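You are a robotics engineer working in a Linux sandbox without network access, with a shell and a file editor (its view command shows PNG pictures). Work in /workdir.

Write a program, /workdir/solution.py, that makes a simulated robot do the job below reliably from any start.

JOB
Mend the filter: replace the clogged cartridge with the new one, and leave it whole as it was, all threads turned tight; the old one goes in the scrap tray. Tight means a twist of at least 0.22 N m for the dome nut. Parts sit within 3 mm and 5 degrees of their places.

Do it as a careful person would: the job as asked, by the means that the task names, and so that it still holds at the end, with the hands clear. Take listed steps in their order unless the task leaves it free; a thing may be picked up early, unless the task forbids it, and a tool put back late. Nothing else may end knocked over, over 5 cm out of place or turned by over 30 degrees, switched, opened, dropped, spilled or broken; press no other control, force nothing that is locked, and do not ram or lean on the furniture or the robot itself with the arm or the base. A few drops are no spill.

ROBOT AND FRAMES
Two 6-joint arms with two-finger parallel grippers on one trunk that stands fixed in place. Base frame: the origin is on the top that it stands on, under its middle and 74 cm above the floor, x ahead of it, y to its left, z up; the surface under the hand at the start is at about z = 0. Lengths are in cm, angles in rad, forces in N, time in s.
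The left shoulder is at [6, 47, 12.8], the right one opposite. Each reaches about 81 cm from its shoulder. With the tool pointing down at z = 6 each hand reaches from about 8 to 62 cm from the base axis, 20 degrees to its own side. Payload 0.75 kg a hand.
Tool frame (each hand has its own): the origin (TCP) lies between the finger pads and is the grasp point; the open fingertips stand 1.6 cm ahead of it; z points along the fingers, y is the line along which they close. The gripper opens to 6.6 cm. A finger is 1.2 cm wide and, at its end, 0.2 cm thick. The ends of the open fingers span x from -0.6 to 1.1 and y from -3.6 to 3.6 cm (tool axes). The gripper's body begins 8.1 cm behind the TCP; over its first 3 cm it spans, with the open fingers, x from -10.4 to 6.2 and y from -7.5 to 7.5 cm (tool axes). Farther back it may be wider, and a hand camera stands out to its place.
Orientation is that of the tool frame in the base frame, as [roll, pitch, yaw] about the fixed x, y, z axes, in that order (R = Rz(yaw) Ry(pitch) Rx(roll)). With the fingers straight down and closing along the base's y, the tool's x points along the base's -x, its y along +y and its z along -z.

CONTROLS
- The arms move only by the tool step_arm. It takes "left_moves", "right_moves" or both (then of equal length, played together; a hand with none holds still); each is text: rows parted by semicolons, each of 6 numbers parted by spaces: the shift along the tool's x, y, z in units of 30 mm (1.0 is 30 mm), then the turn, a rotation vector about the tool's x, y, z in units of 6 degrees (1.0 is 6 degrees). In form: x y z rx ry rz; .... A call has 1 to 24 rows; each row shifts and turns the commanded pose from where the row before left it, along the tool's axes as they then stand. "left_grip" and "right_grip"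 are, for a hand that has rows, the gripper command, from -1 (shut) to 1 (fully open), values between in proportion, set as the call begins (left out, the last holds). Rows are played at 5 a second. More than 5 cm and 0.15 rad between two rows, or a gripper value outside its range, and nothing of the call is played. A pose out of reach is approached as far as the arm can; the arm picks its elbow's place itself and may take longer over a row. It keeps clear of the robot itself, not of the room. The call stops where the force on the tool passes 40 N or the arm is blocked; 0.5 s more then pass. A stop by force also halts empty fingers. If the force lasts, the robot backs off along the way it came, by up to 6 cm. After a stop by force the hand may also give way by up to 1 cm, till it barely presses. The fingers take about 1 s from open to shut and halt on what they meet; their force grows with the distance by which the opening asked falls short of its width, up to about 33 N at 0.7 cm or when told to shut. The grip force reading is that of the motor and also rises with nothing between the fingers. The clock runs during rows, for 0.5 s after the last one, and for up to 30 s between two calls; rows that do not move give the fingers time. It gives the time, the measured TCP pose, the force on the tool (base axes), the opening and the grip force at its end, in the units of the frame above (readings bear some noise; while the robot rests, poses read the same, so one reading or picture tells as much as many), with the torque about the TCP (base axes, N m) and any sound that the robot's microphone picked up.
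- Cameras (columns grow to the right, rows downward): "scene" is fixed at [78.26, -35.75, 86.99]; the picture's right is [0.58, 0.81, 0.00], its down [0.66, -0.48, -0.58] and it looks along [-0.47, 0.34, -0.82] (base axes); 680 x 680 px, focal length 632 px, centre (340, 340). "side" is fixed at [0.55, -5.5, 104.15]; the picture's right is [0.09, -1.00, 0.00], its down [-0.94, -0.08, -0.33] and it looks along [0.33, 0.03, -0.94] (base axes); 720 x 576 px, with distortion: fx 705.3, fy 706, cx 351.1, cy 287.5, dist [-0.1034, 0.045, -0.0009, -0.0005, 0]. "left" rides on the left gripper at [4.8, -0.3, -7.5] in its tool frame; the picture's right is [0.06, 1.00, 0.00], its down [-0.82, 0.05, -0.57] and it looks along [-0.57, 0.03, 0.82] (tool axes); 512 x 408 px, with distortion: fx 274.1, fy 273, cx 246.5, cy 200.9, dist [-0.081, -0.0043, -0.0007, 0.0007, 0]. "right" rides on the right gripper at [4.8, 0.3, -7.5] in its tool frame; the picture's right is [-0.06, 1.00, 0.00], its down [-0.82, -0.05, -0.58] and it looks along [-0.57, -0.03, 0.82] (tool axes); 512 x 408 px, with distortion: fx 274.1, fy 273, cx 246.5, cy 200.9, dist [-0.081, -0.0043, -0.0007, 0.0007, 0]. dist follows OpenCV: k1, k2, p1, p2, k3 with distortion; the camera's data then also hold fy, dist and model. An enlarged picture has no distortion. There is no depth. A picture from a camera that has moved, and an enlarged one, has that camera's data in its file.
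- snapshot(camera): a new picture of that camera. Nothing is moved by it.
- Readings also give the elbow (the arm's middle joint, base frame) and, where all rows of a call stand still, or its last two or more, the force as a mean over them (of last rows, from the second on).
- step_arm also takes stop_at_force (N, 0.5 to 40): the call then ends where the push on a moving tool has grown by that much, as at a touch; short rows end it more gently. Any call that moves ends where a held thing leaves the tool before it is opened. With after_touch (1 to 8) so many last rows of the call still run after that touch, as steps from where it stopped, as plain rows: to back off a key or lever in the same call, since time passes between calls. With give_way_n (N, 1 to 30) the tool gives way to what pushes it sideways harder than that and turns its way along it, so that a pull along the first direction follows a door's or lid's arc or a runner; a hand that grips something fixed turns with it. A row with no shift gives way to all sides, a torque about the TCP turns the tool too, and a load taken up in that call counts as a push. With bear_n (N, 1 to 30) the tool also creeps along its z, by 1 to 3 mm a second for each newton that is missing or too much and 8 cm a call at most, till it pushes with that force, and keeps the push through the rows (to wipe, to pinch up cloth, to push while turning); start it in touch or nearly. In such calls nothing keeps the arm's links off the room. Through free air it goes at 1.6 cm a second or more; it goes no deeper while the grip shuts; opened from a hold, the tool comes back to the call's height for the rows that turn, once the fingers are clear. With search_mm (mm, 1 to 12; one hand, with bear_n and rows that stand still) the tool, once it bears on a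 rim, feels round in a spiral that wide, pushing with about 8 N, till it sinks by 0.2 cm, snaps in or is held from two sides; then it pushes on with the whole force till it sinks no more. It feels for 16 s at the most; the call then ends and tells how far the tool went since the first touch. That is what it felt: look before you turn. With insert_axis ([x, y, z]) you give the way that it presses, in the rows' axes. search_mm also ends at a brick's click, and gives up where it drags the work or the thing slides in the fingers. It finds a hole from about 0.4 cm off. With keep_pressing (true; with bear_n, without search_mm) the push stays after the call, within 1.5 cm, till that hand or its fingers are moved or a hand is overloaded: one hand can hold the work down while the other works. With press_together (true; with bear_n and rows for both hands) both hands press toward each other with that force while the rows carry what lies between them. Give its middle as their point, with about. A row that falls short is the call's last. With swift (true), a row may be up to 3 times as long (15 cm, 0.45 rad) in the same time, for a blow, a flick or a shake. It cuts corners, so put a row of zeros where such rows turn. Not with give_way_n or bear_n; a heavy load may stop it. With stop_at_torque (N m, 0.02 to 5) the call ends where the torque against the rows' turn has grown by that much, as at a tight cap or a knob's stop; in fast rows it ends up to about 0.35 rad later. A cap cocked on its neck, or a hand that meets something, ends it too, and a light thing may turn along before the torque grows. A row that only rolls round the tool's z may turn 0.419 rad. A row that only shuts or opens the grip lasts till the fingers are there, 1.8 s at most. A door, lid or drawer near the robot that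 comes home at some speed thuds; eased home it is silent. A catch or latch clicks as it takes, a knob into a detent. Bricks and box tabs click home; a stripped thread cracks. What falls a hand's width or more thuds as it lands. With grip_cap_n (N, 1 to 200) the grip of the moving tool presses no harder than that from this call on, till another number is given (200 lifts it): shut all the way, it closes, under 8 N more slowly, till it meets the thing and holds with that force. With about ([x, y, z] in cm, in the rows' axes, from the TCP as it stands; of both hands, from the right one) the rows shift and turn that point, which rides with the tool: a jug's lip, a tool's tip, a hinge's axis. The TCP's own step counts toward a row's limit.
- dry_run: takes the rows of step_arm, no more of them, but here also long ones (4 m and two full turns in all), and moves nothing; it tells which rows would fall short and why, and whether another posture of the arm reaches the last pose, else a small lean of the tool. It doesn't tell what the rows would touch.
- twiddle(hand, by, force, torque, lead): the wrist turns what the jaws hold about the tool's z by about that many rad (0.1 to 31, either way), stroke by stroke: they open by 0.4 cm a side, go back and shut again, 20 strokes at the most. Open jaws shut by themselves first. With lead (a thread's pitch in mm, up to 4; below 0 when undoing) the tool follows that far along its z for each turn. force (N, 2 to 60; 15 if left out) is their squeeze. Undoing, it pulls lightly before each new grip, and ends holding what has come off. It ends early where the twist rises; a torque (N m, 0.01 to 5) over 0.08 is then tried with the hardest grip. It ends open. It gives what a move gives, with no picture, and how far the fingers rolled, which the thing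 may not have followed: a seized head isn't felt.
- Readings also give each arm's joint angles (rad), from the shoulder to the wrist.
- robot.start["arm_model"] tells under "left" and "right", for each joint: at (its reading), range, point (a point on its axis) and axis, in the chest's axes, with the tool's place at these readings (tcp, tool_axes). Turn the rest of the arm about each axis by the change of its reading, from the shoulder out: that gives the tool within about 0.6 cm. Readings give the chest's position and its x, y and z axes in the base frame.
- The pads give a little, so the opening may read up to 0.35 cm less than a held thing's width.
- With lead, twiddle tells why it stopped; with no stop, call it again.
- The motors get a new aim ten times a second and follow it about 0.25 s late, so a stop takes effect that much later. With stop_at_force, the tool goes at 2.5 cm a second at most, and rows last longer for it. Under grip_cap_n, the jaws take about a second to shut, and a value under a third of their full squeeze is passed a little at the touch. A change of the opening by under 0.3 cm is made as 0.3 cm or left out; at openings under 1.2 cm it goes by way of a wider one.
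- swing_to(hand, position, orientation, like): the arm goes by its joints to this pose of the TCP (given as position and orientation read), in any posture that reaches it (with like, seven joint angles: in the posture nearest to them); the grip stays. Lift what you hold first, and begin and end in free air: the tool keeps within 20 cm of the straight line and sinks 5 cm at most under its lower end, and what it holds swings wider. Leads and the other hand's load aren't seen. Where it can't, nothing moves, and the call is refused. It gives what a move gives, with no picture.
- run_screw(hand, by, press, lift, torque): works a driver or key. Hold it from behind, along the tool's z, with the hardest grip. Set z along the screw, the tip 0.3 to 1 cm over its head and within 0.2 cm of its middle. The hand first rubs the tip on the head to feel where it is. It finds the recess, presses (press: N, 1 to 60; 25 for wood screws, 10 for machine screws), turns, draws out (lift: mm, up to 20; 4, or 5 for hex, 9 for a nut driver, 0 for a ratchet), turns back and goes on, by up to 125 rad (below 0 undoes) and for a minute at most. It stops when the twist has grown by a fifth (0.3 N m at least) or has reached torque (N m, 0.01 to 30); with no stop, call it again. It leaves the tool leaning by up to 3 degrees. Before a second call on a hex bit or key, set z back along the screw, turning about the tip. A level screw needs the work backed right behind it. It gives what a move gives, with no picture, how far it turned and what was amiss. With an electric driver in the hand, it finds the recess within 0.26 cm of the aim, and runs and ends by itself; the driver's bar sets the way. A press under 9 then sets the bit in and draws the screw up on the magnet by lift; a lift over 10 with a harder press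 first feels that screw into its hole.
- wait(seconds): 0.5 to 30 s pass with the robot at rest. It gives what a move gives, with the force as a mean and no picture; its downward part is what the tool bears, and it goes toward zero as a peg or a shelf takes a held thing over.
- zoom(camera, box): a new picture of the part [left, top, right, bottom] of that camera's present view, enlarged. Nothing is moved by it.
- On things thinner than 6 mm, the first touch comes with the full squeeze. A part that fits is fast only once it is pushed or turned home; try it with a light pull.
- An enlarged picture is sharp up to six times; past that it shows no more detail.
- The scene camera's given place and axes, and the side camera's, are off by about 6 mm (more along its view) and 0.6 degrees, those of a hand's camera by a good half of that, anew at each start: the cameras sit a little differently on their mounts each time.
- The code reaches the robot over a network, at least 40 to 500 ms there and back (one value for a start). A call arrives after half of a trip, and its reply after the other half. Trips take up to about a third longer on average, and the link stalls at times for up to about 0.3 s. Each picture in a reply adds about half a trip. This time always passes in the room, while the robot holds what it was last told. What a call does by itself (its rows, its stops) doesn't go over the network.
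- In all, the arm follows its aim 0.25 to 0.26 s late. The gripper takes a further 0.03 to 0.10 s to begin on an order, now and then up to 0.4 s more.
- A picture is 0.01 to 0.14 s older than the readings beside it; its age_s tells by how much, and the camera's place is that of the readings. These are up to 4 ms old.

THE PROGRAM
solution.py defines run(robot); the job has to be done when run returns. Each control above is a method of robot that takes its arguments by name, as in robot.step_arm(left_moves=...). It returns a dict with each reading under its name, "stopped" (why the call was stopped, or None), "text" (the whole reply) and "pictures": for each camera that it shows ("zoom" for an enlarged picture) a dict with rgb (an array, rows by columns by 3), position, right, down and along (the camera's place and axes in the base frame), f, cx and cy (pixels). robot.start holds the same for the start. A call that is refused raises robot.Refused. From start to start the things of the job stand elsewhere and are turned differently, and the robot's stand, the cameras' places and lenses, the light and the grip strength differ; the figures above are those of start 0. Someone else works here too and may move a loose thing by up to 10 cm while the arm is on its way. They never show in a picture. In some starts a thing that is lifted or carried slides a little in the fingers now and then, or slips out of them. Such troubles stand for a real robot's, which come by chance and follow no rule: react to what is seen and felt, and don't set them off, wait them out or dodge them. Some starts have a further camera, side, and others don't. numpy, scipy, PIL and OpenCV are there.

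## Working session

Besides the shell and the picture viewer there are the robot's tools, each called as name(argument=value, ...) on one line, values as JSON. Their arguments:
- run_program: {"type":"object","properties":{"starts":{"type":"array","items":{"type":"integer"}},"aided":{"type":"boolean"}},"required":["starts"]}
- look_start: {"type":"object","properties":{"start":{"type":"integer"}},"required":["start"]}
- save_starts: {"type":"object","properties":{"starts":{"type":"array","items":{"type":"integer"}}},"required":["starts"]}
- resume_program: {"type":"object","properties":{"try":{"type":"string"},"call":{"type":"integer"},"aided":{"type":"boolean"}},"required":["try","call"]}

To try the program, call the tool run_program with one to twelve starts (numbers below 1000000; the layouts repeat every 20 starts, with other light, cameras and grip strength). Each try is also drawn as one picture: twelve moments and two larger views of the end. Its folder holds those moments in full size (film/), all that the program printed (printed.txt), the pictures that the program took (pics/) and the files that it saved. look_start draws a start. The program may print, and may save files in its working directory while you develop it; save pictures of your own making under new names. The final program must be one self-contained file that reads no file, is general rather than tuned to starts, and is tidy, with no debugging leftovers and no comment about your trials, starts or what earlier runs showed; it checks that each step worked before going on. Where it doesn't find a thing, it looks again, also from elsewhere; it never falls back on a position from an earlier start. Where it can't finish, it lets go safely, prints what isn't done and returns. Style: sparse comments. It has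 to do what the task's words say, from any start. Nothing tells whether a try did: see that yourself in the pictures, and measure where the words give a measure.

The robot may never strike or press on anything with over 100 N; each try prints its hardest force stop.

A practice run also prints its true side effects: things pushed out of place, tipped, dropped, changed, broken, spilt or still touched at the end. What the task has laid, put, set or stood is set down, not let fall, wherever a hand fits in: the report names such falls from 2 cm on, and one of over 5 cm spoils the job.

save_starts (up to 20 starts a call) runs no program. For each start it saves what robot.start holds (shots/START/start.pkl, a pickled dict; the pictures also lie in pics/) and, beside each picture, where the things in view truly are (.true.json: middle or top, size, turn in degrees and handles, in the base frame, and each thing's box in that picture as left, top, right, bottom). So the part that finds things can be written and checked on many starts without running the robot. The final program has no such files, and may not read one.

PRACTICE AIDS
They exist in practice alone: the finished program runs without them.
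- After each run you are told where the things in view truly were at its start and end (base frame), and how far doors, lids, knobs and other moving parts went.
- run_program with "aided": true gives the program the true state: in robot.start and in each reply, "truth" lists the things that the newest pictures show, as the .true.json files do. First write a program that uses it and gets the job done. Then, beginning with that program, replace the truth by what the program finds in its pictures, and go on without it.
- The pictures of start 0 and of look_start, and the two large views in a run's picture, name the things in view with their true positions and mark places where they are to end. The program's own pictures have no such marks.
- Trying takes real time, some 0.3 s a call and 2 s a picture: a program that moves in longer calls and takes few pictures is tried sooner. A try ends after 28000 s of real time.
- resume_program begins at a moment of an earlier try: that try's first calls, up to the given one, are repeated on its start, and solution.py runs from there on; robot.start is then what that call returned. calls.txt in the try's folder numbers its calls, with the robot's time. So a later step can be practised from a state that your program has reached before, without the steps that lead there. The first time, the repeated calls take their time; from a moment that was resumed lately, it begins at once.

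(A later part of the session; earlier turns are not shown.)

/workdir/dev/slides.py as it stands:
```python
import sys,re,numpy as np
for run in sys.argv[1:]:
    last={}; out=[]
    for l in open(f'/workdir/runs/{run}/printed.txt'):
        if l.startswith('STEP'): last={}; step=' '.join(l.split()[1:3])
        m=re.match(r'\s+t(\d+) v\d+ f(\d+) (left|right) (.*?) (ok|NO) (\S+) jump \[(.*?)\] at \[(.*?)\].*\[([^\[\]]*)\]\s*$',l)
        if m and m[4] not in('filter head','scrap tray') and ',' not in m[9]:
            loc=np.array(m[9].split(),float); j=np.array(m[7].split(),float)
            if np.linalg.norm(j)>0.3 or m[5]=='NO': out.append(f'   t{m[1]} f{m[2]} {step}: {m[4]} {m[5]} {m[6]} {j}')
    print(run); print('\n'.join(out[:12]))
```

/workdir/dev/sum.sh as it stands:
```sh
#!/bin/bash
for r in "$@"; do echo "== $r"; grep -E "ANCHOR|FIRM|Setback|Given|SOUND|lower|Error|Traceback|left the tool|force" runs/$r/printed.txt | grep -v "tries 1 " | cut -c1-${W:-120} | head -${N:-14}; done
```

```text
ome nut local [ 0.    0.   14.69] true rel [0.  0.  7.4]
The filter is mended.




















































































































































































































































































































































































































































































































































































































































































































































































































































































































































































































































































































































































































































































































































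












































































































































































































































































































































































































































































































































































































































































































































































































































































































































































































































































































































END t 755.3 left []

start 97: the program ran to its end; ended at 740 s after 429 calls; force stops 0; side effects: none; picture: runs/024_start97/film.png
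truly, at the start (base frame, cm): filter head middle [31.5, -8.2, 8.0], turned -67.0 degrees; new cartridge middle [27.1, 14.2, 4.0], turned -102.0 degrees; pressure disc middle [31.5, -8.2, 13.4], turned -67.0 degrees; filter dome middle [31.5, -8.2, 9.4], turned -67.0 degrees; dome nut middle [31.5, -8.2, 15.4], turned -67.0 degrees; clogged cartridge middle [31.5, -8.2, 8.8], turned -67.0 degrees; scrap top [30.1, -31.6, 0.4], turned -122.0 degrees; scrap tray middle [30.1, -31.6, 1.8], turned -122.0 degrees; filter leaflet middle [53.4, 21.9, 13.3], turned -87.0 degrees
truly, at the end (base frame, cm): filter head middle [31.5, -8.2, 8.0], turned -67.0 degrees; new cartridge middle [31.6, -8.3, 8.8], turned -116.0 degrees; pressure disc middle [31.6, -8.2, 13.4], turned -69.0 degrees; filter dome middle [31.5, -8.3, 9.4], turned -66.0 degrees; dome nut middle [31.5, -8.2, 15.4], turned 35.0 degrees; clogged cartridge middle [30.0, -31.5, 4.4], turned -91.0 degrees; scrap top [30.1, -31.6, 0.4], turned -122.0 degrees; scrap tray middle [30.1, -31.6, 1.8], turned -122.0 degrees; filter leaflet middle [53.4, 21.9, 13.3], turned -87.0 degrees
ome nut local [ 0.    0.   14.68] true rel [0.  0.  7.4]
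The filter is mended.










































































































































































































































































































































































































































































































































































































































































































































































































































































































































































































































































































































































































































































































































































































































































































































































































































































































































































































































































































































































































































































































































































































































































































































































































































































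






















END t 740.3 left []

start 101: the program ran to its end; ended at 865 s after 428 calls; force stops 0; side effects: none; picture: runs/024_start101/film.png
truly, at the start (base frame, cm): filter head middle [31.5, -1.8, 8.0], turned -94.0 degrees; new cartridge middle [27.0, 18.9, 4.0], turned -121.0 degrees; pressure disc middle [31.5, -1.8, 13.4], turned -94.0 degrees; filter dome middle [31.5, -1.8, 9.4], turned -94.0 degrees; dome nut middle [31.5, -1.8, 15.4], turned -94.0 degrees; clogged cartridge middle [31.5, -1.8, 8.8], turned -94.0 degrees; scrap top [30.9, -21.3, 0.4], turned -91.0 degrees; scrap tray middle [30.9, -21.3, 1.8], turned -91.0 degrees; filter leaflet middle [54.0, 30.7, 13.3], turned -91.0 degrees
truly, at the end (base frame, cm): filter head middle [31.5, -1.8, 8.0], turned -94.0 degrees; new cartridge middle [31.6, -1.9, 8.8], turned -132.0 degrees; pressure disc middle [31.6, -1.8, 13.4], turned -86.0 degrees; filter dome middle [31.5, -1.8, 9.4], turned -93.0 degrees; dome nut middle [31.5, -1.8, 15.4], turned 10.0 degrees; clogged cartridge middle [31.1, -21.0, 4.4], turned -109.0 degrees; scrap top [30.9, -21.3, 0.4], turned -91.0 degrees; filter leaflet middle [54.0, 30.7, 13.3], turned -91.0 degrees; scrap tray middle [30.9, -21.3, 1.8], turned -91.0 degrees
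truly, parts that move: brown mailer left inner wall turns from 90 (shut) to 0 (open) degrees: 0 at the start, 0 to 0 on the way, 0 at the end
ome nut local [ 0.    0.   14.69] true rel [0.  0.  7.4]
The filter is mended.


































































































































































































































































































































































































































































































































































































































































































































































































































































































































































































































































































































































































































































































































































































































































































































































































































































































































































































































































































































































































































































































































































































































































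






























































































































































































































END t 865.3 left []
```

```bash
cd /workdir; cp -r src old/src_c; dev/sum.sh $(cd runs; ls -d 024*); python3 dev/slides.py $(cd runs; ls -d 024*) | grep -v '^$' | grep -v "dome nut NO"
```

```text
== 024_start101
   lower dome nut [15.95] tries 2 [-0.13  0.   15.38] [ -7.1 -11.   -2.3]
  STOPPED stopped in row 17 (right hand): the torque grew by the amount asked; the commanded pose is now the measured on
  FIRM 0.42 0.43 by 0.307 lag -0.004 3.19
== 024_start41
  STOPPED stopped in row 17 (right hand): the torque grew by the amount asked; the commanded pose is now the measured on
  FIRM 0.42 0.45 by 0.216 lag -0.004 3.26
== 024_start76
   lower pressure disc [14.55] tries 3 [ 0.11 -0.07 13.99] [3.6 2.9 2.6]
   lower dome [14.] tries 2 [-0.01  0.11 13.  ] [3.  6.2 4.6]
  STOPPED stopped in row 17 (left hand): the torque grew by the amount asked; the commanded pose is now the measured one
  FIRM 0.42 0.45 by 0.103 lag 0.000 3.25
== 024_start78
   lower dome nut [15.95] tries 2 [ 0.08 -0.07 15.32] [ 6.6 12.2  8. ]
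  STOPPED stopped in row 17 (right hand): the torque grew by the amount asked; the commanded pose is now the measured on
  FIRM 0.42 0.43 by 0.066 lag -0.004 3.28
== 024_start80
   lower dome nut [15.95] tries 3 [-0.05 -0.08 15.35] [ -9.  -13.   -2.8]
  STOPPED stopped in row 18 (right hand): the torque grew by the amount asked; the commanded pose is now the measured on
  FIRM 0.42 0.42 by 0.213 lag -0.002 3.21
== 024_start83
Setback: the pressure disc is not where it was thought to be.
  STOPPED stopped in row 18 (left hand): the torque grew by the amount asked; the commanded pose is now the measured one
  FIRM 0.42 0.42 by 0.382 lag 0.011 3.18
== 024_start85
Setback: the pressure disc is not where it was thought to be.
  STOPPED stopped in row 18 (left hand): the torque grew by the amount asked; the commanded pose is now the measured one
  FIRM 0.42 0.44 by 0.157 lag -0.003 3.26
== 024_start87
   lower dome nut [15.95] tries 2 [-0.07  0.05 15.39] [ 11.3 -13.3  10.1]
  STOPPED stopped in row 18 (left hand): the torque grew by the amount asked; the commanded pose is now the measured one
  FIRM 0.42 0.43 by 0.206 lag -0.002 3.18
== 024_start90
   lower pressure disc [14.55] tries 2 [-0.07 -0.06 13.36] [ 1.9 -2.9 -1.3]
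   lower dome nut [15.95] tries 4 [-0.17  0.02 15.35] [-1.7  1.1  6.6]
  STOPPED stopped in row 17 (left hand): the torque grew by the amount asked; the commanded pose is now the measured one
  FIRM 0.42 0.43 by 0.223 lag 0.009 3.2
== 024_start92
  STOPPED stopped in row 1 (left hand): the held thing left the tool; the commanded pose is now the measured one | t: 68
  STOPPED stopped in row 22 (left hand): the torque grew by the amount asked; the commanded pose is now the measured one
  FIRM 0.42 0.43 by 0.466 lag -0.005 3.17
== 024_start94
  STOPPED stopped in row 17 (left hand): the torque grew by the amount asked; the commanded pose is now the measured one
  FIRM 0.42 0.45 by 0.222 lag 0.002 3.18
== 024_start97
  STOPPED stopped in row 19 (right hand): the torque grew by the amount asked; the commanded pose is now the measured on
  FIRM 0.42 0.43 by 0.050 lag -0.002 3.26
024_start101
   t474 f58 fit pressure: pressure disc NO 0.85/96 [ 0. -0.  0.]
   t583 f78 fit dome: dome NO 0.82/191 [-0. -0. -0.]
024_start41
024_start76
   t595 f86 fit dome: dome ok 0.91/236 [0.16 0.12 0.3 ]
   t669 f100 fit dome: dome ok 0.93/239 [0.16 0.1  0.3 ]
   t740 f114 fit dome: dome ok 0.93/236 [0.18 0.09 0.3 ]
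024_start78
   t373 f36 scrap clogged: clogged cartridge ok 1.00/134 [-0.02 -0.01 -0.5 ]
024_start80
   t258 f23 park dome: dome ok 0.96/427 [-0.04 -0.08 -0.47]
024_start83
   t158 f16 park dome: dome nut ok 0.99/110 [0.   0.21 0.35]
   t226 f23 park dome: dome NO 0.82/319 [-0.  0. -0.]
   t226 f24 park dome: dome ok 0.82/319 [ 0.04  0.01 -0.94]
024_start85
024_start87
   t506 f74 fit pressure: pressure disc NO 0.83/91 [0. 0. 0.]
   t548 f85 fit pressure: pressure disc NO 0.69/82 [ 0.  0. -0.]
024_start90
   t413 f59 fit pressure: pressure disc NO 0.85/93 [ 0.  0. -0.]
   t508 f80 fit dome: dome ok 0.89/210 [ 0.23 -0.22 -0.03]
024_start92
   t157 f16 park dome: dome nut ok 0.95/103 [0.09 0.16 0.75]
024_start94
024_start97
   t204 f23 park dome: dome NO 0.81/363 [ 0.  0. -0.]
   t506 f74 fit dome: dome ok 0.95/377 [-0.02 -0.01 -0.62]
```

```bash
cd /workdir && ls && wc -l src/*.py dev/*.py && cat src/5_work.py src/6_run.py
```

```text
__pycache__
build.sh
dev
mont.py
my
old
pics
runs
shots
solution.py
src
start0
   119 src/1_geom.py
   397 src/2_vis.py
   230 src/3_arm.py
   179 src/4_job.py
   348 src/5_work.py
     8 src/6_run.py
    18 dev/dbg.py
    12 dev/e1.py
    14 dev/e2.py
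    18 dev/e3.py
    27 dev/e4.py
    41 dev/e5.py
    38 dev/e6.py
    22 dev/e7.py
    34 dev/full.py
    85 dev/hook.py
    96 dev/kin.py
     6 dev/mv.py
    16 dev/o1.py
    26 dev/o10.py
    13 dev/o11.py
    13 dev/o2.py
    10 dev/o3.py
    14 dev/o4.py
    21 dev/o5.py
    11 dev/o6.py
    30 dev/o7.py
    13 dev/o8.py
    13 dev/o9.py
    26 dev/show.py
    10 dev/slides.py
     6 dev/sub.py
    14 dev/t1.py
    11 dev/t2.py
    12 dev/t3.py
     8 dev/t4.py
    22 dev/t5.py
    17 dev/t6.py
   288 dev/vis.py
    42 dev/vis0.py
  2328 total
# ---------------------------------------------------------------- handling

OPEN = 6.6
FIRM, LIGHT, FAINT = 200, 8, 5
STROKE = 2.85
LEAD = 0.1 / (2 * np.pi)
THREAD = 0.6


class Job(Bench):
    def __init__(self, robot):
        super().__init__(robot)
        self.troubles = (Setback, robot.Refused)
        self.hands, self.upset, self.tight = {}, False, False
        self.todo = [(f'take off the {part.name}', part, self.park, self.parked)
                     for part in (self.nut, self.dome, self.disc)]
        self.todo += [('scrap the clogged cartridge', self.old, self.scrap, self.scrapped)]
        self.todo += [(f'fit the {part.name}', part, self.fit, self.seated) for part in self.parts[1:]]
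        self.todo += [('tighten the dome nut', self.nut, self.tighten, lambda nut: self.tight)]

    def grasp(self, arm, part, X, roll=-STROKE):
        """The tool's pose for holding the part upright with its foot at X."""
        if part is self.nut:
            lean = 0 if part.base is self.head else self.lean(arm, part, 0)
            R, pinch = pointing(bearing(X - SHOULDER[arm.name]), lean, roll), [0, 0, 0.9]
        else:
            pinch = [0.2, 0, 0.9]
            x, _, z = (inv(arm.pose()) @ arm.eye())[:3, 3] - pinch
            R = self.stance(arm, X, self.lean(arm, part, np.clip(np.arctan2(x, -z), 0.42, 0.55)))
        return pose(R, X + part.hold * UP - R @ pinch)

    def lean(self, arm, part, lean):
        """This lean, or as much more as it takes to hold the part over the rod."""
        top = self.head.at(ROD_TOP + part.hold + (1 if part is self.nut else 2))
        while lean < 1.1 and norm(stretch(arm.name, pose(self.stance(arm, top, lean), top))) > REACH:
            lean += 0.005
        return lean

    def carrying(self, arm, X):
        """The tool's pose that sets its load, as it lies in the fingers, upright with its foot at X."""
        part = self.load(arm)
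        R, held = self.grasp(arm, part, X)[:3, :3], part.local()
        upright = rotvec(swing(R @ held[:3, 2], UP))
        R = rot(unit(upright) * min(norm(upright), 0.07 * (part.height + 1))) @ R
        return pose(R, X - R @ held[:3, 3])

    def askew(self, arm, part):
        """Whether the load has turned or slid so far that it is better taken anew."""
        meant = inv(self.grasp(arm, part, self.head.at())) @ pose(p=self.head.at())
        off = apply(meant, part.hold * UP) - apply(part.local(), part.hold * UP)
        return norm(meant[:3, 2] - part.local()[:3, 2]) > 0.22 or norm(off) > 1.3

    def over_rod(self, arm, z):
        return self.carrying(arm, self.head.at(z))

    def approach(self, arm, thing, aim, heights):
        """Come down on aim() by way of these heights, looking at the thing from each."""
        self.travel(arm, raised(aim(), heights[0]))
        for height, lower in zip(heights, [*heights[1:], 0]):
            before = thing.at()
            self.confirm(arm, thing)
            if norm(thing.at() - before) > 1 + height / 3:
                raise Setback(f'the {thing.name} has moved')
            if height:
                arm.settle(raised(aim(), height), 0.12 + height / 25)
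            arm.settle(raised(aim(), lower), 0.12 + lower / 10, 0.6 + lower / 3)

    def holds(self, arm, part):
        return -0.6 < arm.read('opening') - 2 * part.radius < 0.3

    def inspect(self, arm):
        """See how the load lies in the fingers."""
        part = self.load(arm)
        if not (self.holds(arm, part) and self.look(arm, part)):
            raise Setback(f'the {part.name} has slipped')

    def take(self, arm, part):
        if part is self.nut and part.base is self.head:
            self.unscrew(arm)
        else:
            clear = max(4, part.height - part.hold + 2)
            self.approach(arm, part.base or part, lambda: self.grasp(arm, part, part.at()), (clear + 6, clear, 0))
            arm.grip(0)
        if not self.holds(arm, part):
            raise Setback(f'the fingers missed the {part.name}')
        rise = ROD_TOP + 1.2 - part.at()[2] if part.base is self.head else 2
        part.put(inv(arm.pose()) @ part.pose(), spread(0.12, [0.02, 0.02, 0.001], part.hold), arm)
        arm.move(raised(arm.model(arm.goal), rise), 0.7)
        arm.grip(0)
        self.inspect(arm)

    def release(self, arm, place, cov, base=None):
        part = self.load(arm)
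        arm.grip(min(2 * part.radius + 1.5, OPEN))
        part.put(place, cov, base)
        arm.move(raised(arm.pose(), part.height - part.hold + 3), 1.0)
        arm.grip(OPEN)

    def set_down(self, arm, X):
        part = self.load(arm)
        self.travel(arm, self.carrying(arm, X + 4.5 * UP))
        self.inspect(arm)
        arm.settle(self.carrying(arm, X + 1.2 * UP), 0.2, 1.0)
        arm.move(self.carrying(arm, X - 0.2 * UP), 0.3)
        self.release(arm, pose(p=np.r_[part.at()[:2], X[2]]), spread([0.25, 0.25, 0.02], 0.001))
        self.confirm(arm, part)

    def sweep(self, arm, part, X):
        """Points of the table that the hand covers when it holds the part at X."""
        back = -self.grasp(arm, self.dome, X)[:2, 2]
        axes = np.array([unit(back), unit(back[::-1] * [1, -1])])
        reach = (-2, 3) if part is self.nut else (-1, 3, 7, 10, 13)
        return X[:2] + np.array([[u, v * (5 if u < 8 else 2)] for u in reach for v in (-1, -0.5, 0, 0.5, 1)]) @ axes

    def parking(self, arm, part):
        """A free place near the filter, out of the way of the steps to come."""
        free = self.bare.copy()
        for thing in self.things:
            if thing.found() and not thing.base:
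                free &= norm(GRID - thing.at()) > thing.radius
                if part is self.dome:
                    for hand in self.arms if thing is self.head else [self.nearest(thing)]:
                        for p in self.sweep(hand, thing, thing.at()):
                            free &= norm(GRID[..., :2] - p) > 1
        room = cv2.distanceTransform(np.pad(free, 1).astype(np.uint8), cv2.DIST_L2, 5) * CELL

        def merit(X):
            k = np.clip((self.sweep(arm, part, X) - GRID[0, 0, :2]) / CELL + 1, 0, free.shape).astype(int)
            return min(room[k[:, 0], k[:, 1]].min(), 4.5) - 0.06 * norm(X - self.head.at())
        places = GRID[::8, ::8][room[1:-1:8, 1:-1:8] > 5]
        places = places[(abs(norm((places - SHOULDER[arm.name])[:, :2]) - 41) < 13) & (norm(places) > 18)]
        if not len(places):
            raise Setback('there is no free place on the table')
        return max(places, key=merit)

    def park(self, arm, part):
        self.set_down(arm, self.parking(arm, part))

    def scrap(self, arm, part):
        self.travel(arm, self.carrying(arm, self.tray.at(5.5)))
        self.confirm(arm, self.tray)
        arm.move(self.carrying(arm, self.tray.at(5)))
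        self.set_down(arm, self.tray.at(0.4))
        self.confirm(arm, self.tray)

    def lower(self, arm, part, catch):
        """Lower the load along the rod, past a height at which it may catch; if it does, try a little aside."""
        for k in range(8):
            arm.move(self.over_rod(arm, catch + 0.7), 0.6)
            if k and part is self.dome and catch < self.disc.seat:
                self.look_across(self.other(arm), part)
            self.inspect(arm)
            if self.askew(arm, part):
                raise Setback(f'the {part.name} has shifted in the fingers')
            self.measure(arm, arm.picture(self.head.bounds(1)), self.head, share=0.62 if part is self.dome else 0.75)
            aside = pose(p=0.025 * k * heading(2.4 * k))
            arm.settle(aside @ self.over_rod(arm, catch + 0.4), 0.075, tip=part.local())
            arm.move(aside @ self.over_rod(arm, catch - 1.1), 0.35)
            if part.at()[2] < catch - 0.35:
                return
        raise Setback(f'the {part.name} does not go down the rod')

    def fit(self, arm, part):
        over = self.over_rod(arm, ROD_TOP + (4 if part is self.nut else 2.5))
        self.travel(arm, over if part is self.nut else pose(p=-8 * unit(over[:3, 0] * [1, 1, 0])) @ over)
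        self.inspect(arm)
        self.confirm(arm, self.head)
        arm.move(self.over_rod(arm, ROD_TOP + 2.5))
        if part is self.nut:
            self.lower(arm, part, ROD_TOP + 0.05)
            arm.roll(STROKE, stop_at_torque=0.12)
        elif part is self.dome:
            self.lower(arm, part, self.disc.seat + self.disc.height)
            arm.settle(self.over_rod(arm, 6.5), 0.17, 0.8, part.local() @ pose(p=part.height * UP))
            self.lower(arm, part, self.new.seat)
        else:
            self.lower(arm, part, ROD_TOP)
            self.lower(arm, part, ROD_STEP)
            if part is self.new:
                self.lower(arm, part, part.seat + 0.7)
            arm.move(self.over_rod(arm, part.seat - 0.35), 0.35)
        self.release(arm, pose(p=(part.seat + 0.5 * (part is self.nut)) * UP), ON_HEAD, self.head)
        self.look(arm, self.head)
        self.look(arm, part)
        self.look_across(self.other(arm), part)

    def on_nut(self, arm, roll):
        return self.grasp(arm, self.nut, self.head.at(max(self.nut.seat, self.nut.place[2, 3] - 0.2)), roll)

    def regrip(self, arm, roll, force):
        """Take the nut anew with the wrist rolled back."""
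        for _ in range(3):
            arm.grip(OPEN)
            arm.roll(roll)
            self.confirm(arm, self.head)
            arm.settle(self.on_nut(arm, roll), 0.15)
            arm.grip(0, force)
            if self.holds(arm, self.nut):
                return
        raise Setback('the fingers missed the dome nut')

    def stroke(self, arm, roll, force, **options):
        """Turn the nut from -roll to roll; tells whether it went freely all the way."""
        self.regrip(arm, -roll, force)
        stopped = arm.roll(roll, **options)
        if not self.holds(arm, self.nut):
            return False
        self.nut.place = raised(self.nut.place, -LEAD * (arm.goal[5] + roll))
        return not stopped

    def gauge_nut(self, arm):
        """See how high the nut is on its thread, and put the count of turns right if it is far off."""
        nut = self.nut
        nut.put(nut.place, spread([0.03, 0.03, 0.4], [0.01, 0.01, 0.001]), self.head)
        self.look(arm, nut)
        counted, seen = nut.place[2, 3], np.clip(nut.local()[2, 3], nut.seat, nut.seat + THREAD)
        nut.put(pose(p=(seen if abs(seen - counted) > 0.22 else counted) * UP), ON_HEAD, self.head)

    def unscrew(self, arm):
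        nut, free = self.nut, False
        self.approach(arm, self.head, lambda: self.on_nut(arm, STROKE), (7, 2.5))
        for _ in range(16):
            last = nut.place[2, 3] > nut.seat + THREAD - 0.07
            if last:
                arm.grip(OPEN)
                self.look(arm, self.head)
                self.gauge_nut(arm)
            free = self.stroke(arm, -STROKE, LIGHT if free and not last else FIRM)
            if nut.place[2, 3] > nut.seat + THREAD + 0.02:
                arm.grip(0, FAINT)
                return
        raise Setback('the dome nut does not come loose')

    def firm_up(self, arm, enough):
        """Twist the nut in small steps with the whole grip; tells the most torque that it took."""
        self.regrip(arm, -STROKE, FIRM)
        torques, most = [], 0.0
        while most < enough and arm.goal[5] < 0.6 - STROKE and self.holds(arm, self.nut):
            arm.roll(arm.goal[5] + 0.025)
            torques.append(-arm.read('ft_torque') @ arm.read_pose()[:3, 2])
            most = max(most, sum(torques[-3:]) / 3)
        arm.roll(arm.joints()[5])
        return most

    def tighten(self, arm, nut):
        """The torque asked for leaves room for the wrist's own friction, which the reading includes."""
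        self.approach(arm, self.head, lambda: self.on_nut(arm, -STROKE), (5, 2.5))
        bears, enough = False, 0.42
        for _ in range(16):
            pace = 0.4 if nut.place[2, 3] > nut.seat + 0.2 else 0.24
            if not bears and self.stroke(arm, STROKE, LIGHT, pace=pace, stop_at_torque=0.12):
                if nut.place[2, 3] > nut.seat - 0.05:
                    continue
            torque = self.firm_up(arm, enough)
            arm.grip(OPEN)
            self.look(arm, self.head)
            self.gauge_nut(arm)
            if torque >= enough:
                break
            bears = torque > 0.25
            enough = max(enough - 0.03 * bears, 0.34)
        else:
            raise Setback('the dome nut does not get tight')
        arm.move(raised(arm.pose(), 4), 1.0)
        if nut.place[2, 3] > nut.seat + 0.3:
            self.unscrew(arm)
            raise Setback('the dome nut binds on its thread')
        self.tight = True

    def nearest(self, thing):
        return min(self.arms, key=lambda arm: norm(thing.at() - SHOULDER[arm.name]))

    def hand_for(self, part):
        if part.base is self.head:
            arm = self.nearest(self.tray)
            if part is self.nut or part is not self.old and self.lean(arm, self.dome, 0) > 0.55:
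                arm = self.nearest(self.head)
            self.hands[part] = arm
        elif part not in self.hands or not part.base and norm(part.at() - SHOULDER[self.hands[part].name]) > 58:
            self.hands[part] = self.nearest(part)
        return self.hands[part]

    def parked(self, part):
        return not part.base

    def scrapped(self, part):
        return not part.base and abs(apply(inv(self.tray.pose()), part.at(part.height / 2))[:2]).max() < 6

    def seated(self, part):
        off, leeway = part.local()[:3, 3] - part.seat * UP, THREAD * (part is self.nut)
        return part.base is self.head and norm(off[:2]) < 0.24 and off[2] < 0.3 + leeway

    def recover(self):
        """Back off after a setback, and see where a part that has left the fingers has got to."""
        for arm in self.arms:
            part = self.load(arm)
            if part and self.holds(arm, part):
                self.look(arm, part)
                self.rise_over(arm, arm.model(arm.goal), 0.8)
                if self.head.found() and self.askew(arm, part):
                    self.park(arm, part)
                continue
            by_rod = part and self.head.found() and norm((part.at() - self.head.at())[:2]) < 2
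            if part:
                part.lose()
            arm.grip(OPEN)
            self.rise_over(arm, arm.model(arm.goal))
            if by_rod:
                part.put(pose(p=(part.seat + 0.4 * (part is self.nut)) * UP), ON_HEAD, self.head)
                self.confirm(arm, part)

    def step(self, part, action, done):
        for _ in range(8):
            try:
                if self.upset:
                    self.upset = False
                    self.recover()
                for thing in (self.head, self.tray, part):
                    self.search(thing)
                if done(part):
                    return
                arm = self.hand_for(part)
                self.watch(self.other(arm))
                if part.base is not arm and action != self.tighten:
                    self.take(arm, part)
                action(arm, part)
            except self.troubles as why:
                print(f'Setback: {why}.')
                self.upset = True
        raise Setback(f'too many setbacks with the {part.name}')

    def mend(self):
        self.survey()
        while self.todo:
            self.step(*self.todo[0][1:])
            del self.todo[0]

    def let_go(self):
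        for arm in self.arms:
            try:
                if self.head.found() and self.load(arm) and self.holds(arm, self.load(arm)):
                    self.park(arm, self.load(arm))
                arm.grip(OPEN)
                self.watch(arm)
            except self.troubles as why:
                print(f'The {arm.name} hand is not clear: {why}.')


def run(robot):
    job = Job(robot)
    try:
        job.mend()
        print('The filter is mended.')
    except Setback as why:
        print(f'Given up: {why}. Not done: ' + ', '.join(step[0] for step in job.todo) + '.')
    job.let_go()
```

```bash
cd /workdir && cat src/4_job.py
```

```text
# ---------------------------------------------------------------- looking

ON_TABLE = spread([2.0, 2.0, 0.01], [0.001, 0.001, 0.2])
ON_HEAD = spread([0.1, 0.1, 0.2], [0.01, 0.01, 0.001])
TABLE_CORNERS = np.array([[x, y, z] for x in (5, 60) for y in (-48, 48) for z in (0, 16)], float)


class Bench:
    """The things on the table and the cameras that look at them."""

    def __init__(self, robot):
        known = self.known = Estimate()
        self.readings = dict(robot.start)
        self.left, self.right = self.arms = [Arm(robot, known, side, self.readings) for side in SHOULDER]
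        self.fixed = [Camera(robot, known, name) for name in ('side', 'scene') if name in robot.start['pictures']]
        self.head = Thing(known, 'filter head', head_shape, 10.4, ROD_TOP, [
            Patch('brass', 2.4, 1.1, 7.8), Patch('brass', 2.4, 3.6), Patch('plate', 0.6, 6, 8.5),
            Patch('label', 0.8, 0.9, 4, aside=-4.75)])
        self.tray = Thing(known, 'scrap tray', tray_shape, 9.0, 3.5, [
            Patch('red', 3.5, 6.7, 6.7), Patch('red', 0, 6.5, 6.5)])
        self.old, self.new, self.disc, self.dome, self.nut = self.parts = [Thing(known, *data) for data in (
            ('clogged cartridge', cartridge_shape('tan', 'dirt'), 1.9, 8, [Patch('tan', 8, 1.9, hole=0.55)], 4.8, 5.3),
            ('new cartridge', cartridge_shape('white', 'paper'), 1.9, 8, [Patch('white', 8, 1.9, hole=0.55)], 4.8, 5.3),
            ('pressure disc', disc_shape, 2.35, 1.2, [Patch('blue', 1, 2.35)], 12.8, 1.05),
            ('dome', dome_shape, 2.8, 10.7, [Patch('blue', 0.5, 3.1, hole=2.3)], 4.0, 7.0),
            ('dome nut', nut_shape, 1.65, 1.5, [Patch('nut', 1.2, 1.7)], 14.7, 1.1))]
        self.things = [self.head, self.tray, *self.parts]
        for part in (self.old, self.disc, self.dome, self.nut):
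            part.put(pose(p=part.seat * UP), ON_HEAD, self.head)
        self.bare = np.zeros(GRID.shape[:2], bool)

    def load(self, arm):
        return next((part for part in self.parts if part.base is arm), None)

    def other(self, arm):
        return self.left if arm is self.right else self.right

    def solids(self, thing, whole=False):
        if thing is not self.head:
            return thing.shape()
        parts = [s for part in self.parts if whole and part.base is thing for s in part.shape(part.place[2, 3], 0.06)]
        return thing.shape() + parts + ROD * (self.nut.base is not thing)

    def measure(self, camera, view, thing, stray=0.25, share=0.62):
        """Fit the thing to the view; if the picture bears it out, take that in."""
        def predict():
            return inv(camera.eye()) @ thing.pose()
        lean = 0.2 * stray if thing.base in self.arms else 0.002
        wander = spread(np.array([1, 1, 1 if thing.base else 0.05]) * stray,
                        [lean, lean, 0.001 if thing in self.parts else 0.1 * stray], thing.hold)
        guess, cov = self.known.expect(predict)
        others = [(self.solids(t), inv(camera.eye()) @ t.pose())
                  for t in self.things if t.found() and thing not in (t, t.base)]
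        hunches = slips(guess, thing.hold) if thing.base is camera and stray > 0.5 else []
        fit = best_fit(view, self.solids(thing, True), guess, 2 * cov + wander, others, hunches)
        if thing is self.dome and thing.base is camera:
            fit = with_foot(view, fit, guess, 2 * cov + wander, others)
        if fit.share < share or fit.count < 35:
            return False
        if thing is self.tray:
            fit.info /= 50
        surprise = twist(guess, fit.T)
        if surprise @ np.linalg.solve(np.eye(6) + fit.info @ cov, fit.info @ surprise) > 30:
            self.known.loosen(thing, 4 * wander)
        self.known.update(predict, fit)
        return True

    def look(self, camera, thing):
        """Make sure of a thing near where it is thought to be."""
        view, share = camera.picture(thing.bounds(1.0)), 0.85 if thing.base is camera else 0.62
        return self.measure(camera, view, thing, 0.25, share) or self.measure(camera, view, thing, 0.9, 0.7)

    def confirm(self, camera, thing):
        if not self.look(camera, thing):
            thing.lose()
            raise Setback(f'the {thing.name} is not where it was thought to be')

    def overview(self, camera):
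        view = camera.picture(TABLE_CORNERS)
        if self.load(camera):
            view.hide(apply(inv(camera.eye()), self.load(camera).bounds(0.2)))
        return view

    def spot(self, camera, view, thing):
        """Look for the thing anywhere in the view, and make sure of it in an enlarged picture."""
        for place in likely_places(view, camera.eye(), thing.patches):
            thing.put(place, ON_TABLE)
            if self.measure(camera, camera.picture(thing.bounds(2.5)), thing, share=0.75):
                return True
        thing.lose()
        return False

    def calibrate(self, arm):
        """Find the hand camera's place on its mount from the fingertips."""
        def predict():
            return inv(arm.eye()) @ arm.pose()
        view = arm.picture(apply(arm.pose(), np.array([[0, -5.5, 0.5], [0, 5.5, 0.5]])))
        view.mask[:] = 0
        fit = best_fit(view, fingers_shape(arm.read('opening')), *self.known.expect(predict))
        if fit.share > 0.75:
            self.known.update(predict, fit)
        return fit.share > 0.75

    def stance(self, arm, X, lean):
        """The tool leaning out towards X with its camera on top; turned aside to spare the wrist's stop."""
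        return pointing(bearing(X - SHOULDER[arm.name]) + 0.35 * np.sign(SHOULDER[arm.name][1]), lean, np.pi)

    def rise_over(self, arm, T, pace=3.0):
        """Go to a height over T at which the hand and its load clear the filter."""
        part = self.load(arm)
        short = ROD_TOP + (2.2 + arm.pose()[2, 3] - part.at()[2] if part else 5) - T[2, 3]
        if short > 0.5:
            arm.move(raised(T, short), pace)

    def travel(self, arm, T):
        here = arm.model(arm.goal)
        if norm((T - here)[:2, 3]) > 2 or norm(twist(here, T)[3:]) > 0.3:
            self.rise_over(arm, here)
            arm.check_aim()
            self.rise_over(arm, T)
        arm.move(T)

    def watch(self, arm, inwards=0.4, out=26):
        X = SHOULDER[arm.name] + out * heading(-inwards * np.sign(SHOULDER[arm.name][1])) + 23 * UP
        T = pose(self.stance(arm, X, 0.8), X)
        if norm(arm.pose()[:3, 3] - X) > 5:
            self.travel(arm, T)

    def look_across(self, arm, part):
        """See a part at the filter from the side, if there is room for this arm beside the other one."""
        way = (self.head.at() - SHOULDER[arm.name])[:2]
        if norm(way) > 45:
            self.watch(arm, abs(bearing(way)), max(26, norm(way) - 26))
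            view = arm.picture(np.r_[self.head.bounds(0.5), part.bounds(1)[:16]])
            if self.measure(arm, view, self.head, share=0.7):
                self.measure(arm, view, part, share=0.7)

    def survey(self):
        for arm in self.arms:
            self.watch(arm)
        for arm in self.arms:
            calibrated = False
            for inwards in (0.9, 1.3):
                self.watch(arm, inwards)
                calibrated = calibrated or self.calibrate(arm)
                self.scan(arm)
            self.watch(arm)
            if not (calibrated or self.calibrate(arm)):
                raise Setback(f'the {arm.name} camera does not show its fingers')
        for camera in self.fixed:
            self.scan(camera)
        for thing in (self.head, self.tray, self.new):
            self.search(thing)

    def scan(self, camera):
        view = self.overview(camera)
        for thing in self.things:
            if thing.place is None:
                self.spot(camera, view, thing)
        self.bare |= bare_table(view, camera.eye())

    def search(self, thing):
        if thing.found():
            return
        for arm in self.arms:
            self.watch(arm)
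        for camera in self.fixed:
            self.scan(camera)
        for out in (26, 38):
            for arm in self.arms:
                for inwards in (0.6, 0.95, 1.3):
                    if not thing.found():
                        self.watch(arm, inwards, out)
                        self.scan(arm)
                self.watch(arm)
        if not thing.found():
            raise Setback(f'the {thing.name} is nowhere to be seen')
```

```bash
cd /workdir && cat src/1_geom.py src/3_arm.py
```

```text
"""Replace the filter's cartridge: take off nut, dome and disc, swap the cartridge, and build it up again.

Known outlines are fitted to the pictures. One Kalman filter holds where the things stand and how far the
arms' readings and the cameras' mounts are off, so each look also calibrates the arm that took it.
"""
import cv2
import numpy as np
from scipy.spatial import ConvexHull
from scipy.spatial.transform import Rotation


class Setback(Exception):
    """A step did not come off."""


# ---------------------------------------------------------------- poses and kinematics (cm, rad)

UP = np.array([0.0, 0.0, 1.0])
UPPER_ARM, FOREARM, WRIST = 30.59, 30.0, 19.97
REACH = 59.9
SHOULDER = {'left': np.array([6.0, 47.0, 12.8]), 'right': np.array([6.0, -47.0, 12.8])}
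JOINT_SIGN = {'left': np.array([-1, 1, 1, -1, 1, -1]), 'right': np.ones(6)}
FLANGE = np.array([[0, 0, 1.0], [0, 1, 0], [-1, 0, 0]])


def rot(v):
    return Rotation.from_rotvec(v).as_matrix()


def rotvec(R):
    return Rotation.from_matrix(R).as_rotvec()


def norm(v):
    return np.linalg.norm(v, axis=-1)


def unit(v):
    return v / (norm(v)[..., None] + 1e-12)


def pose(R=np.eye(3), p=(0, 0, 0)):
    T = np.eye(4)
    T[:3, :3], T[:3, 3] = R, p
    return T


def inv(T):
    return pose(T[:3, :3].T, -T[:3, :3].T @ T[:3, 3])


def apply(T, X):
    return X @ T[:3, :3].T + T[:3, 3]


def raised(T, by):
    return pose(p=by * UP) @ T


def twisted(T, x):
    """T shifted by x[:3] and turned by x[3:] in its own axes."""
    return T @ pose(rot(x[3:]), x[:3])


def twist(A, B):
    D = inv(A) @ B
    return np.r_[D[:3, 3], rotvec(D[:3, :3])]


def swing(a, b):
    """The least rotation that takes direction a to b."""
    return rot(unit(np.cross(a, b)) * np.arccos(np.clip(a @ b, -1, 1)))


def bearing(v):
    return np.arctan2(v[1], v[0])


def heading(angle):
    return np.array([np.cos(angle), np.sin(angle), 0.0])


def pointing(towards, lean, roll=0.0):
    """Fingers down, leaning out towards a bearing; at roll 0 the hand camera is on the near side."""
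    return rot(towards * UP) @ rot([0, -lean, 0]) @ np.diag([-1.0, 1, -1]) @ rot(roll * UP)


def forward(side, q):
    waist = rot(q[0] * UP)
    elbow = SHOULDER[side] + UPPER_ARM * (waist @ rot([0, q[1] - 1.3751, 0]))[:, 0]
    fore = waist @ rot([0, q[1] + q[2] - np.pi / 2, 0])
    hand = fore @ Rotation.from_euler('XYX', q[3:]).as_matrix()
    return pose(hand @ FLANGE, elbow + FOREARM * fore[:, 0] + WRIST * hand[:, 0])


def stretch(side, T):
    return T[:3, 3] - WRIST * T[:3, 2] - SHOULDER[side]


def inverse(side, T):
    d = stretch(side, T)
    bend = np.arccos(np.clip((d @ d - UPPER_ARM ** 2 - FOREARM ** 2) / (2 * UPPER_ARM * FOREARM), -0.97, 0.985))
    rise = np.arcsin(d[2] / norm(d)) + np.arctan2(FOREARM * np.sin(bend), UPPER_ARM + FOREARM * np.cos(bend))
    shoulder, elbow = 1.3751 - rise, np.pi / 2 - 1.3751 + bend
    fore = rot(bearing(d) * UP) @ rot([0, bend - rise, 0])
    wrist = Rotation.from_matrix(fore.T @ T[:3, :3] @ FLANGE.T).as_euler('XYX')
    return np.r_[bearing(d), shoulder, elbow, wrist]


def within_reach(side, T):
    """T, leaning out as far as it takes for the wrist to get there."""
    lean = rot(0.005 * unit(np.cross(T[:3, 3] - SHOULDER[side], UP)))
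    for _ in range(200):
        if norm(stretch(side, T)) <= REACH:
            return T
        T = pose(lean @ T[:3, :3], T[:3, 3])
    raise Setback('it is out of reach')


# ---------------------------------------------------------------- what is known of things, cameras and arms

class Estimate:
    """Joint Gaussian over blocks of unknowns, each filed under a key."""

    def __init__(self):
        self.x, self.P, self.slots = np.zeros(0), np.zeros((0, 0)), {}

    def __getitem__(self, key):
        return self.x[self.slots[key]]

    def loosen(self, key, cov, keep=1.0):
        if key not in self.slots:
            self.slots[key] = len(self.x) + np.arange(len(cov))
            self.x, self.P = np.pad(self.x, (0, len(cov))), np.pad(self.P, (0, len(cov)))
        k = self.slots[key]
        self.x[k] *= keep
        self.P[k] *= keep
        self.P[:, k] *= keep
        self.P[np.ix_(k, k)] += cov

    def slope(self, predict):
        T, J = predict(), np.zeros((6, len(self.x)))
        for i in range(len(self.x)):
            self.x[i] += 1e-5
            J[:, i] = twist(T, predict()) / 1e-5
            self.x[i] -= 1e-5
        return T, J

    def expect(self, predict):
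        T, J = self.slope(predict)
        return T, J @ self.P @ J.T

    def update(self, predict, fit):
        before = self.x.copy()
        for _ in range(2):
            T, J = self.slope(predict)
            gain = self.P @ J.T @ np.linalg.solve(np.eye(6) + fit.info @ J @ self.P @ J.T, fit.info)
            self.x = before + gain @ (twist(T, fit.T) + J @ (self.x - before))
        self.P -= gain @ J @ self.P
        self.P = (self.P + self.P.T) / 2


class Thing:
    """Its origin is the middle of its foot; base is what carries it: an arm, the head, or None for the table."""

    def __init__(self, known, name, shape, radius, height, patches, seat=0.0, hold=0.0):
        self.known, self.name, self.shape, self.radius, self.height = known, name, shape, radius, height
        self.patches, self.seat, self.hold = patches, seat, hold
        self.base, self.place = None, None

    def put(self, place, cov, base=None):
        self.place, self.base = place, base
        self.known.loosen(self, cov, keep=0.0)

    def lose(self):
        self.place = self.base = None

    def local(self):
        return twisted(self.place, self.known[self])

    def pose(self):
        return self.base.pose() @ self.local() if self.base else self.local()

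    def at(self, height=0.0):
        return apply(self.pose(), height * UP)

    def found(self):
        return self.place is not None and (not isinstance(self.base, Thing) or self.base.found())

    def bounds(self, margin=0.0):
        rims = [circle(r + margin, z, 16)[0] for r, z in ((self.radius, 0), (min(self.radius, 3), self.height))]
        return apply(self.pose(), np.concatenate(rims))


class Camera:
    def __init__(self, robot, known, name):
        self.robot, self.known, self.name = robot, known, name
        self.lens = View((robot.start['pictures'].get(name) or robot.snapshot(camera=name)['pictures'][name]))
        self.mount = self.lens.place
        known.loosen((self, 'mount'), spread([0.6, 0.6, 1.2], 0.012))

    def eye(self):
        return twisted(self.mount, self.known[self, 'mount'])

    def picture(self, points):
        """An enlarged picture of the part of the view that holds these points."""
        size = self.lens.size
        u = np.clip(self.lens.pixel(apply(inv(self.eye()), points)), 0, size)
        half = size / 2 * np.clip((np.ptp(u, axis=0) / size).max(), 0.18, 1)
        centre = np.clip((u.min(0) + u.max(0)) / 2, half, size - half)
        reply = self.robot.zoom(camera=self.name, box=[int(v) for v in np.r_[centre - half, centre + half]])
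        return View(reply['pictures']['zoom'])


class Arm(Camera):
    SAG = np.array([0, -0.02, -0.005, 0, 0, 0])
    FRICTION = np.array([0.0015, 0.011, 0.003, 0.001, 0.0015, 0.002])
    TRIM = np.array([0.012, 0.025, 0.04, 0.03, 0.03, 0.03])
    DRIFT = spread(0.06, 0.003)

    def __init__(self, robot, known, name, readings):
        super().__init__(robot, known, name)
        self.readings = readings
        self.mount = inv(self.read_pose()) @ self.lens.place
        self.forget_aim()
        known.loosen((self, 'mount'), spread([0.28, 0.28, 0.55], 0.005), keep=0.0)
        known.loosen((self, 'joints'), np.diag([0.013, 0.013, 0.008, 0.035, 0.025, 0.028]) ** 2)
        known.loosen((self, 'stand'), np.diag([0.45, 0.35, 0.3]) ** 2)
        known.loosen((self, 'drift'), self.DRIFT)

    def forget_aim(self):
        self.goal, self.trim = self.joints(), np.zeros(6)
        self.sent = self.goal + self.SAG

    def check_aim(self):
        """In free air: the robot may have set its commanded pose anew without telling."""
        off = twist(forward(self.name, self.joints()), forward(self.name, self.sent - self.SAG))
        if norm(off[:3]) > 1.6 or norm(off[3:]) > 0.04:
            self.forget_aim()

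    def read(self, what):
        return np.array(self.readings[f'{self.name}_{what}'], float)

    def joints(self):
        return np.delete(self.read('joint angles'), 2) * JOINT_SIGN[self.name]

    def read_pose(self):
        return pose(Rotation.from_euler('xyz', self.read('orientation')).as_matrix(), self.read('position'))

    def model(self, q):
        """The true pose of the tool at these joint readings."""
        T, drift = forward(self.name, q + self.known[self, 'joints']), self.known[self, 'drift']
        return pose(rot(drift[3:]) @ T[:3, :3], T[:3, 3] + self.known[self, 'stand'] + drift[:3])

    def solve(self, T):
        drift = self.known[self, 'drift']
        T = pose(rot(-drift[3:]) @ T[:3, :3], T[:3, 3] - self.known[self, 'stand'] - drift[:3])
        return inverse(self.name, within_reach(self.name, T)) - self.known[self, 'joints']

    def pose(self):
        q = self.joints()
        return self.model(q) @ inv(forward(self.name, q)) @ self.read_pose()

    def eye(self):
        return self.pose() @ super().eye()

    def picture(self, points):
        view, half = super().picture(points), self.read('opening') / 2
        T = view.place @ inv(self.mount)
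        self.readings[self.name + '_position'] = T[:3, 3]
        self.readings[self.name + '_orientation'] = Rotation.from_matrix(T[:3, :3]).as_euler('xyz')
        for s in (-1, 1):
            view.hide(apply(inv(super().eye()), (FINGER_BOUNDS + [0, half, 0]) * [1, s, 1]))
        return view

    def send(self, qs, **options):
        """Play commanded joint angles as rows; tells why if the robot stops short."""
        keep = np.exp(-norm((qs[-1] - self.sent) * [3, 3, 2, 1, 1, 0.2]))
        self.known.loosen((self, 'drift'), (1 - keep ** 2) * self.DRIFT, keep)
        self.trim *= keep
        for first in range(0, len(qs), 24):
            poses = [forward(self.name, q) for q in [self.sent, *qs[first:first + 24]]]
            rows = [twist(a, b) / np.repeat([3, np.radians(6)], 3) for a, b in zip(poses, poses[1:])]
            options[self.name + '_moves'] = ';'.join(' '.join(f'{v:.5f}' for v in row) for row in rows)
            self.readings.update(self.robot.step_arm(**options))
            self.sent = qs[first:first + 24][-1]
            if self.readings['stopped']:
                self.forget_aim()
                return self.readings['stopped']

    def follow(self, path):
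        """Lead each joint by its friction along the path, and ease off at the end so that it doesn't creep on."""
        aims, lead, qs = [], np.zeros(6), [self.sent]
        for q in path:
            lead, self.goal = np.clip(lead + (q - self.goal) / 0.003, -1, 1), q
            aims.append(q + self.FRICTION * lead)
        for aim in np.array(aims + [aims[-1], self.goal]) + self.SAG + self.trim:
            last, step = qs[-1], twist(forward(self.name, qs[-1]), forward(self.name, aim))
            n = int(max(norm(step[:3]) / 4.5, norm(step[3:]) / 0.14)) + 1
            qs += [last + (aim - last) * (k + 1) / n for k in range(n)]
        why = self.send(qs[1:])
        if why:
            raise Setback(f'the {self.name} arm was stopped: {why}')

    def move(self, T, pace=3.0):
        """Along a straight line, by at most about pace cm a row, easing in and out."""
        q0, q1 = self.goal, self.solve(T)
        A, B = self.model(q0), self.model(q1)
        turn = twist(A, B)[3:]
        wide = max(norm(turn), abs(q1[5] - q0[5]) - 1) > 0.5
        n = int(1.5 * max(norm(B[:3, 3] - A[:3, 3]) / pace, (abs(q1 - q0).max() if wide else norm(turn)) / 0.19)) + 1
        path = []
        for s in (1 - np.cos(np.pi * np.arange(1, n) / n)) / 2:
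            R = self.model(q0 + s * (q1 - q0))[:3, :3] if wide else A[:3, :3] @ rot(s * turn)
            path.append(self.solve(pose(R, A[:3, 3] + s * (B[:3, 3] - A[:3, 3]))))
        self.follow(path + [q1])

    def miss(self, T, tip):
        """How far the tip is off with the tool meant for T, with height counted half and a degree as a millimetre."""
        T, now = self.model(self.solve(T)) @ tip, self.pose() @ tip
        return max(norm((T[:3, 3] - now[:3, 3]) * [1, 1, 0.5]), 5.7 * norm(twist(now, T)[3:5]))

    def settle(self, T, within=0.1, pace=1.0, tip=np.eye(4)):
        """Move to T, then work off what is left, sparing the shoulder, which sticks most."""
        if self.miss(T, tip) > within:
            self.move(T, pace)
        for k in range(9):
            if self.miss(T, tip) <= within * (1 + k / 25):
                break
            goal, G, weight = self.goal, self.model(self.goal) @ tip, np.repeat([1, 10], 3)
            J = np.array([twist(G, self.model(goal + dq) @ tip) * weight for dq in 1e-4 * np.eye(6)]).T / 1e-4
            error = twist(self.pose() @ tip, G) * weight
            fix = np.linalg.solve(J.T @ J + np.diag([1, 25, 2, 1, 1, 1]), J.T @ error)
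            self.goal, self.trim = goal - fix, np.clip(self.trim + 0.6 * fix, -self.TRIM, self.TRIM)
            self.follow([goal])

    def grip(self, opening, force=200):
        options = {self.name + '_grip': float(np.clip(opening / 3.3 - 1, -1, 1)), 'grip_cap_n': force}
        self.send([self.sent], **options)
        return float(self.read('opening'))

    def roll(self, to, pace=0.4, **options):
        """Turn the last joint alone."""
        by = (to - self.goal[5]) * np.eye(6)[5]
        n = int(abs(by[5]) / pace) + 1
        self.goal = self.goal + by
        return self.send([self.sent + by * (k + 1) / n for k in range(n)], **options)
```

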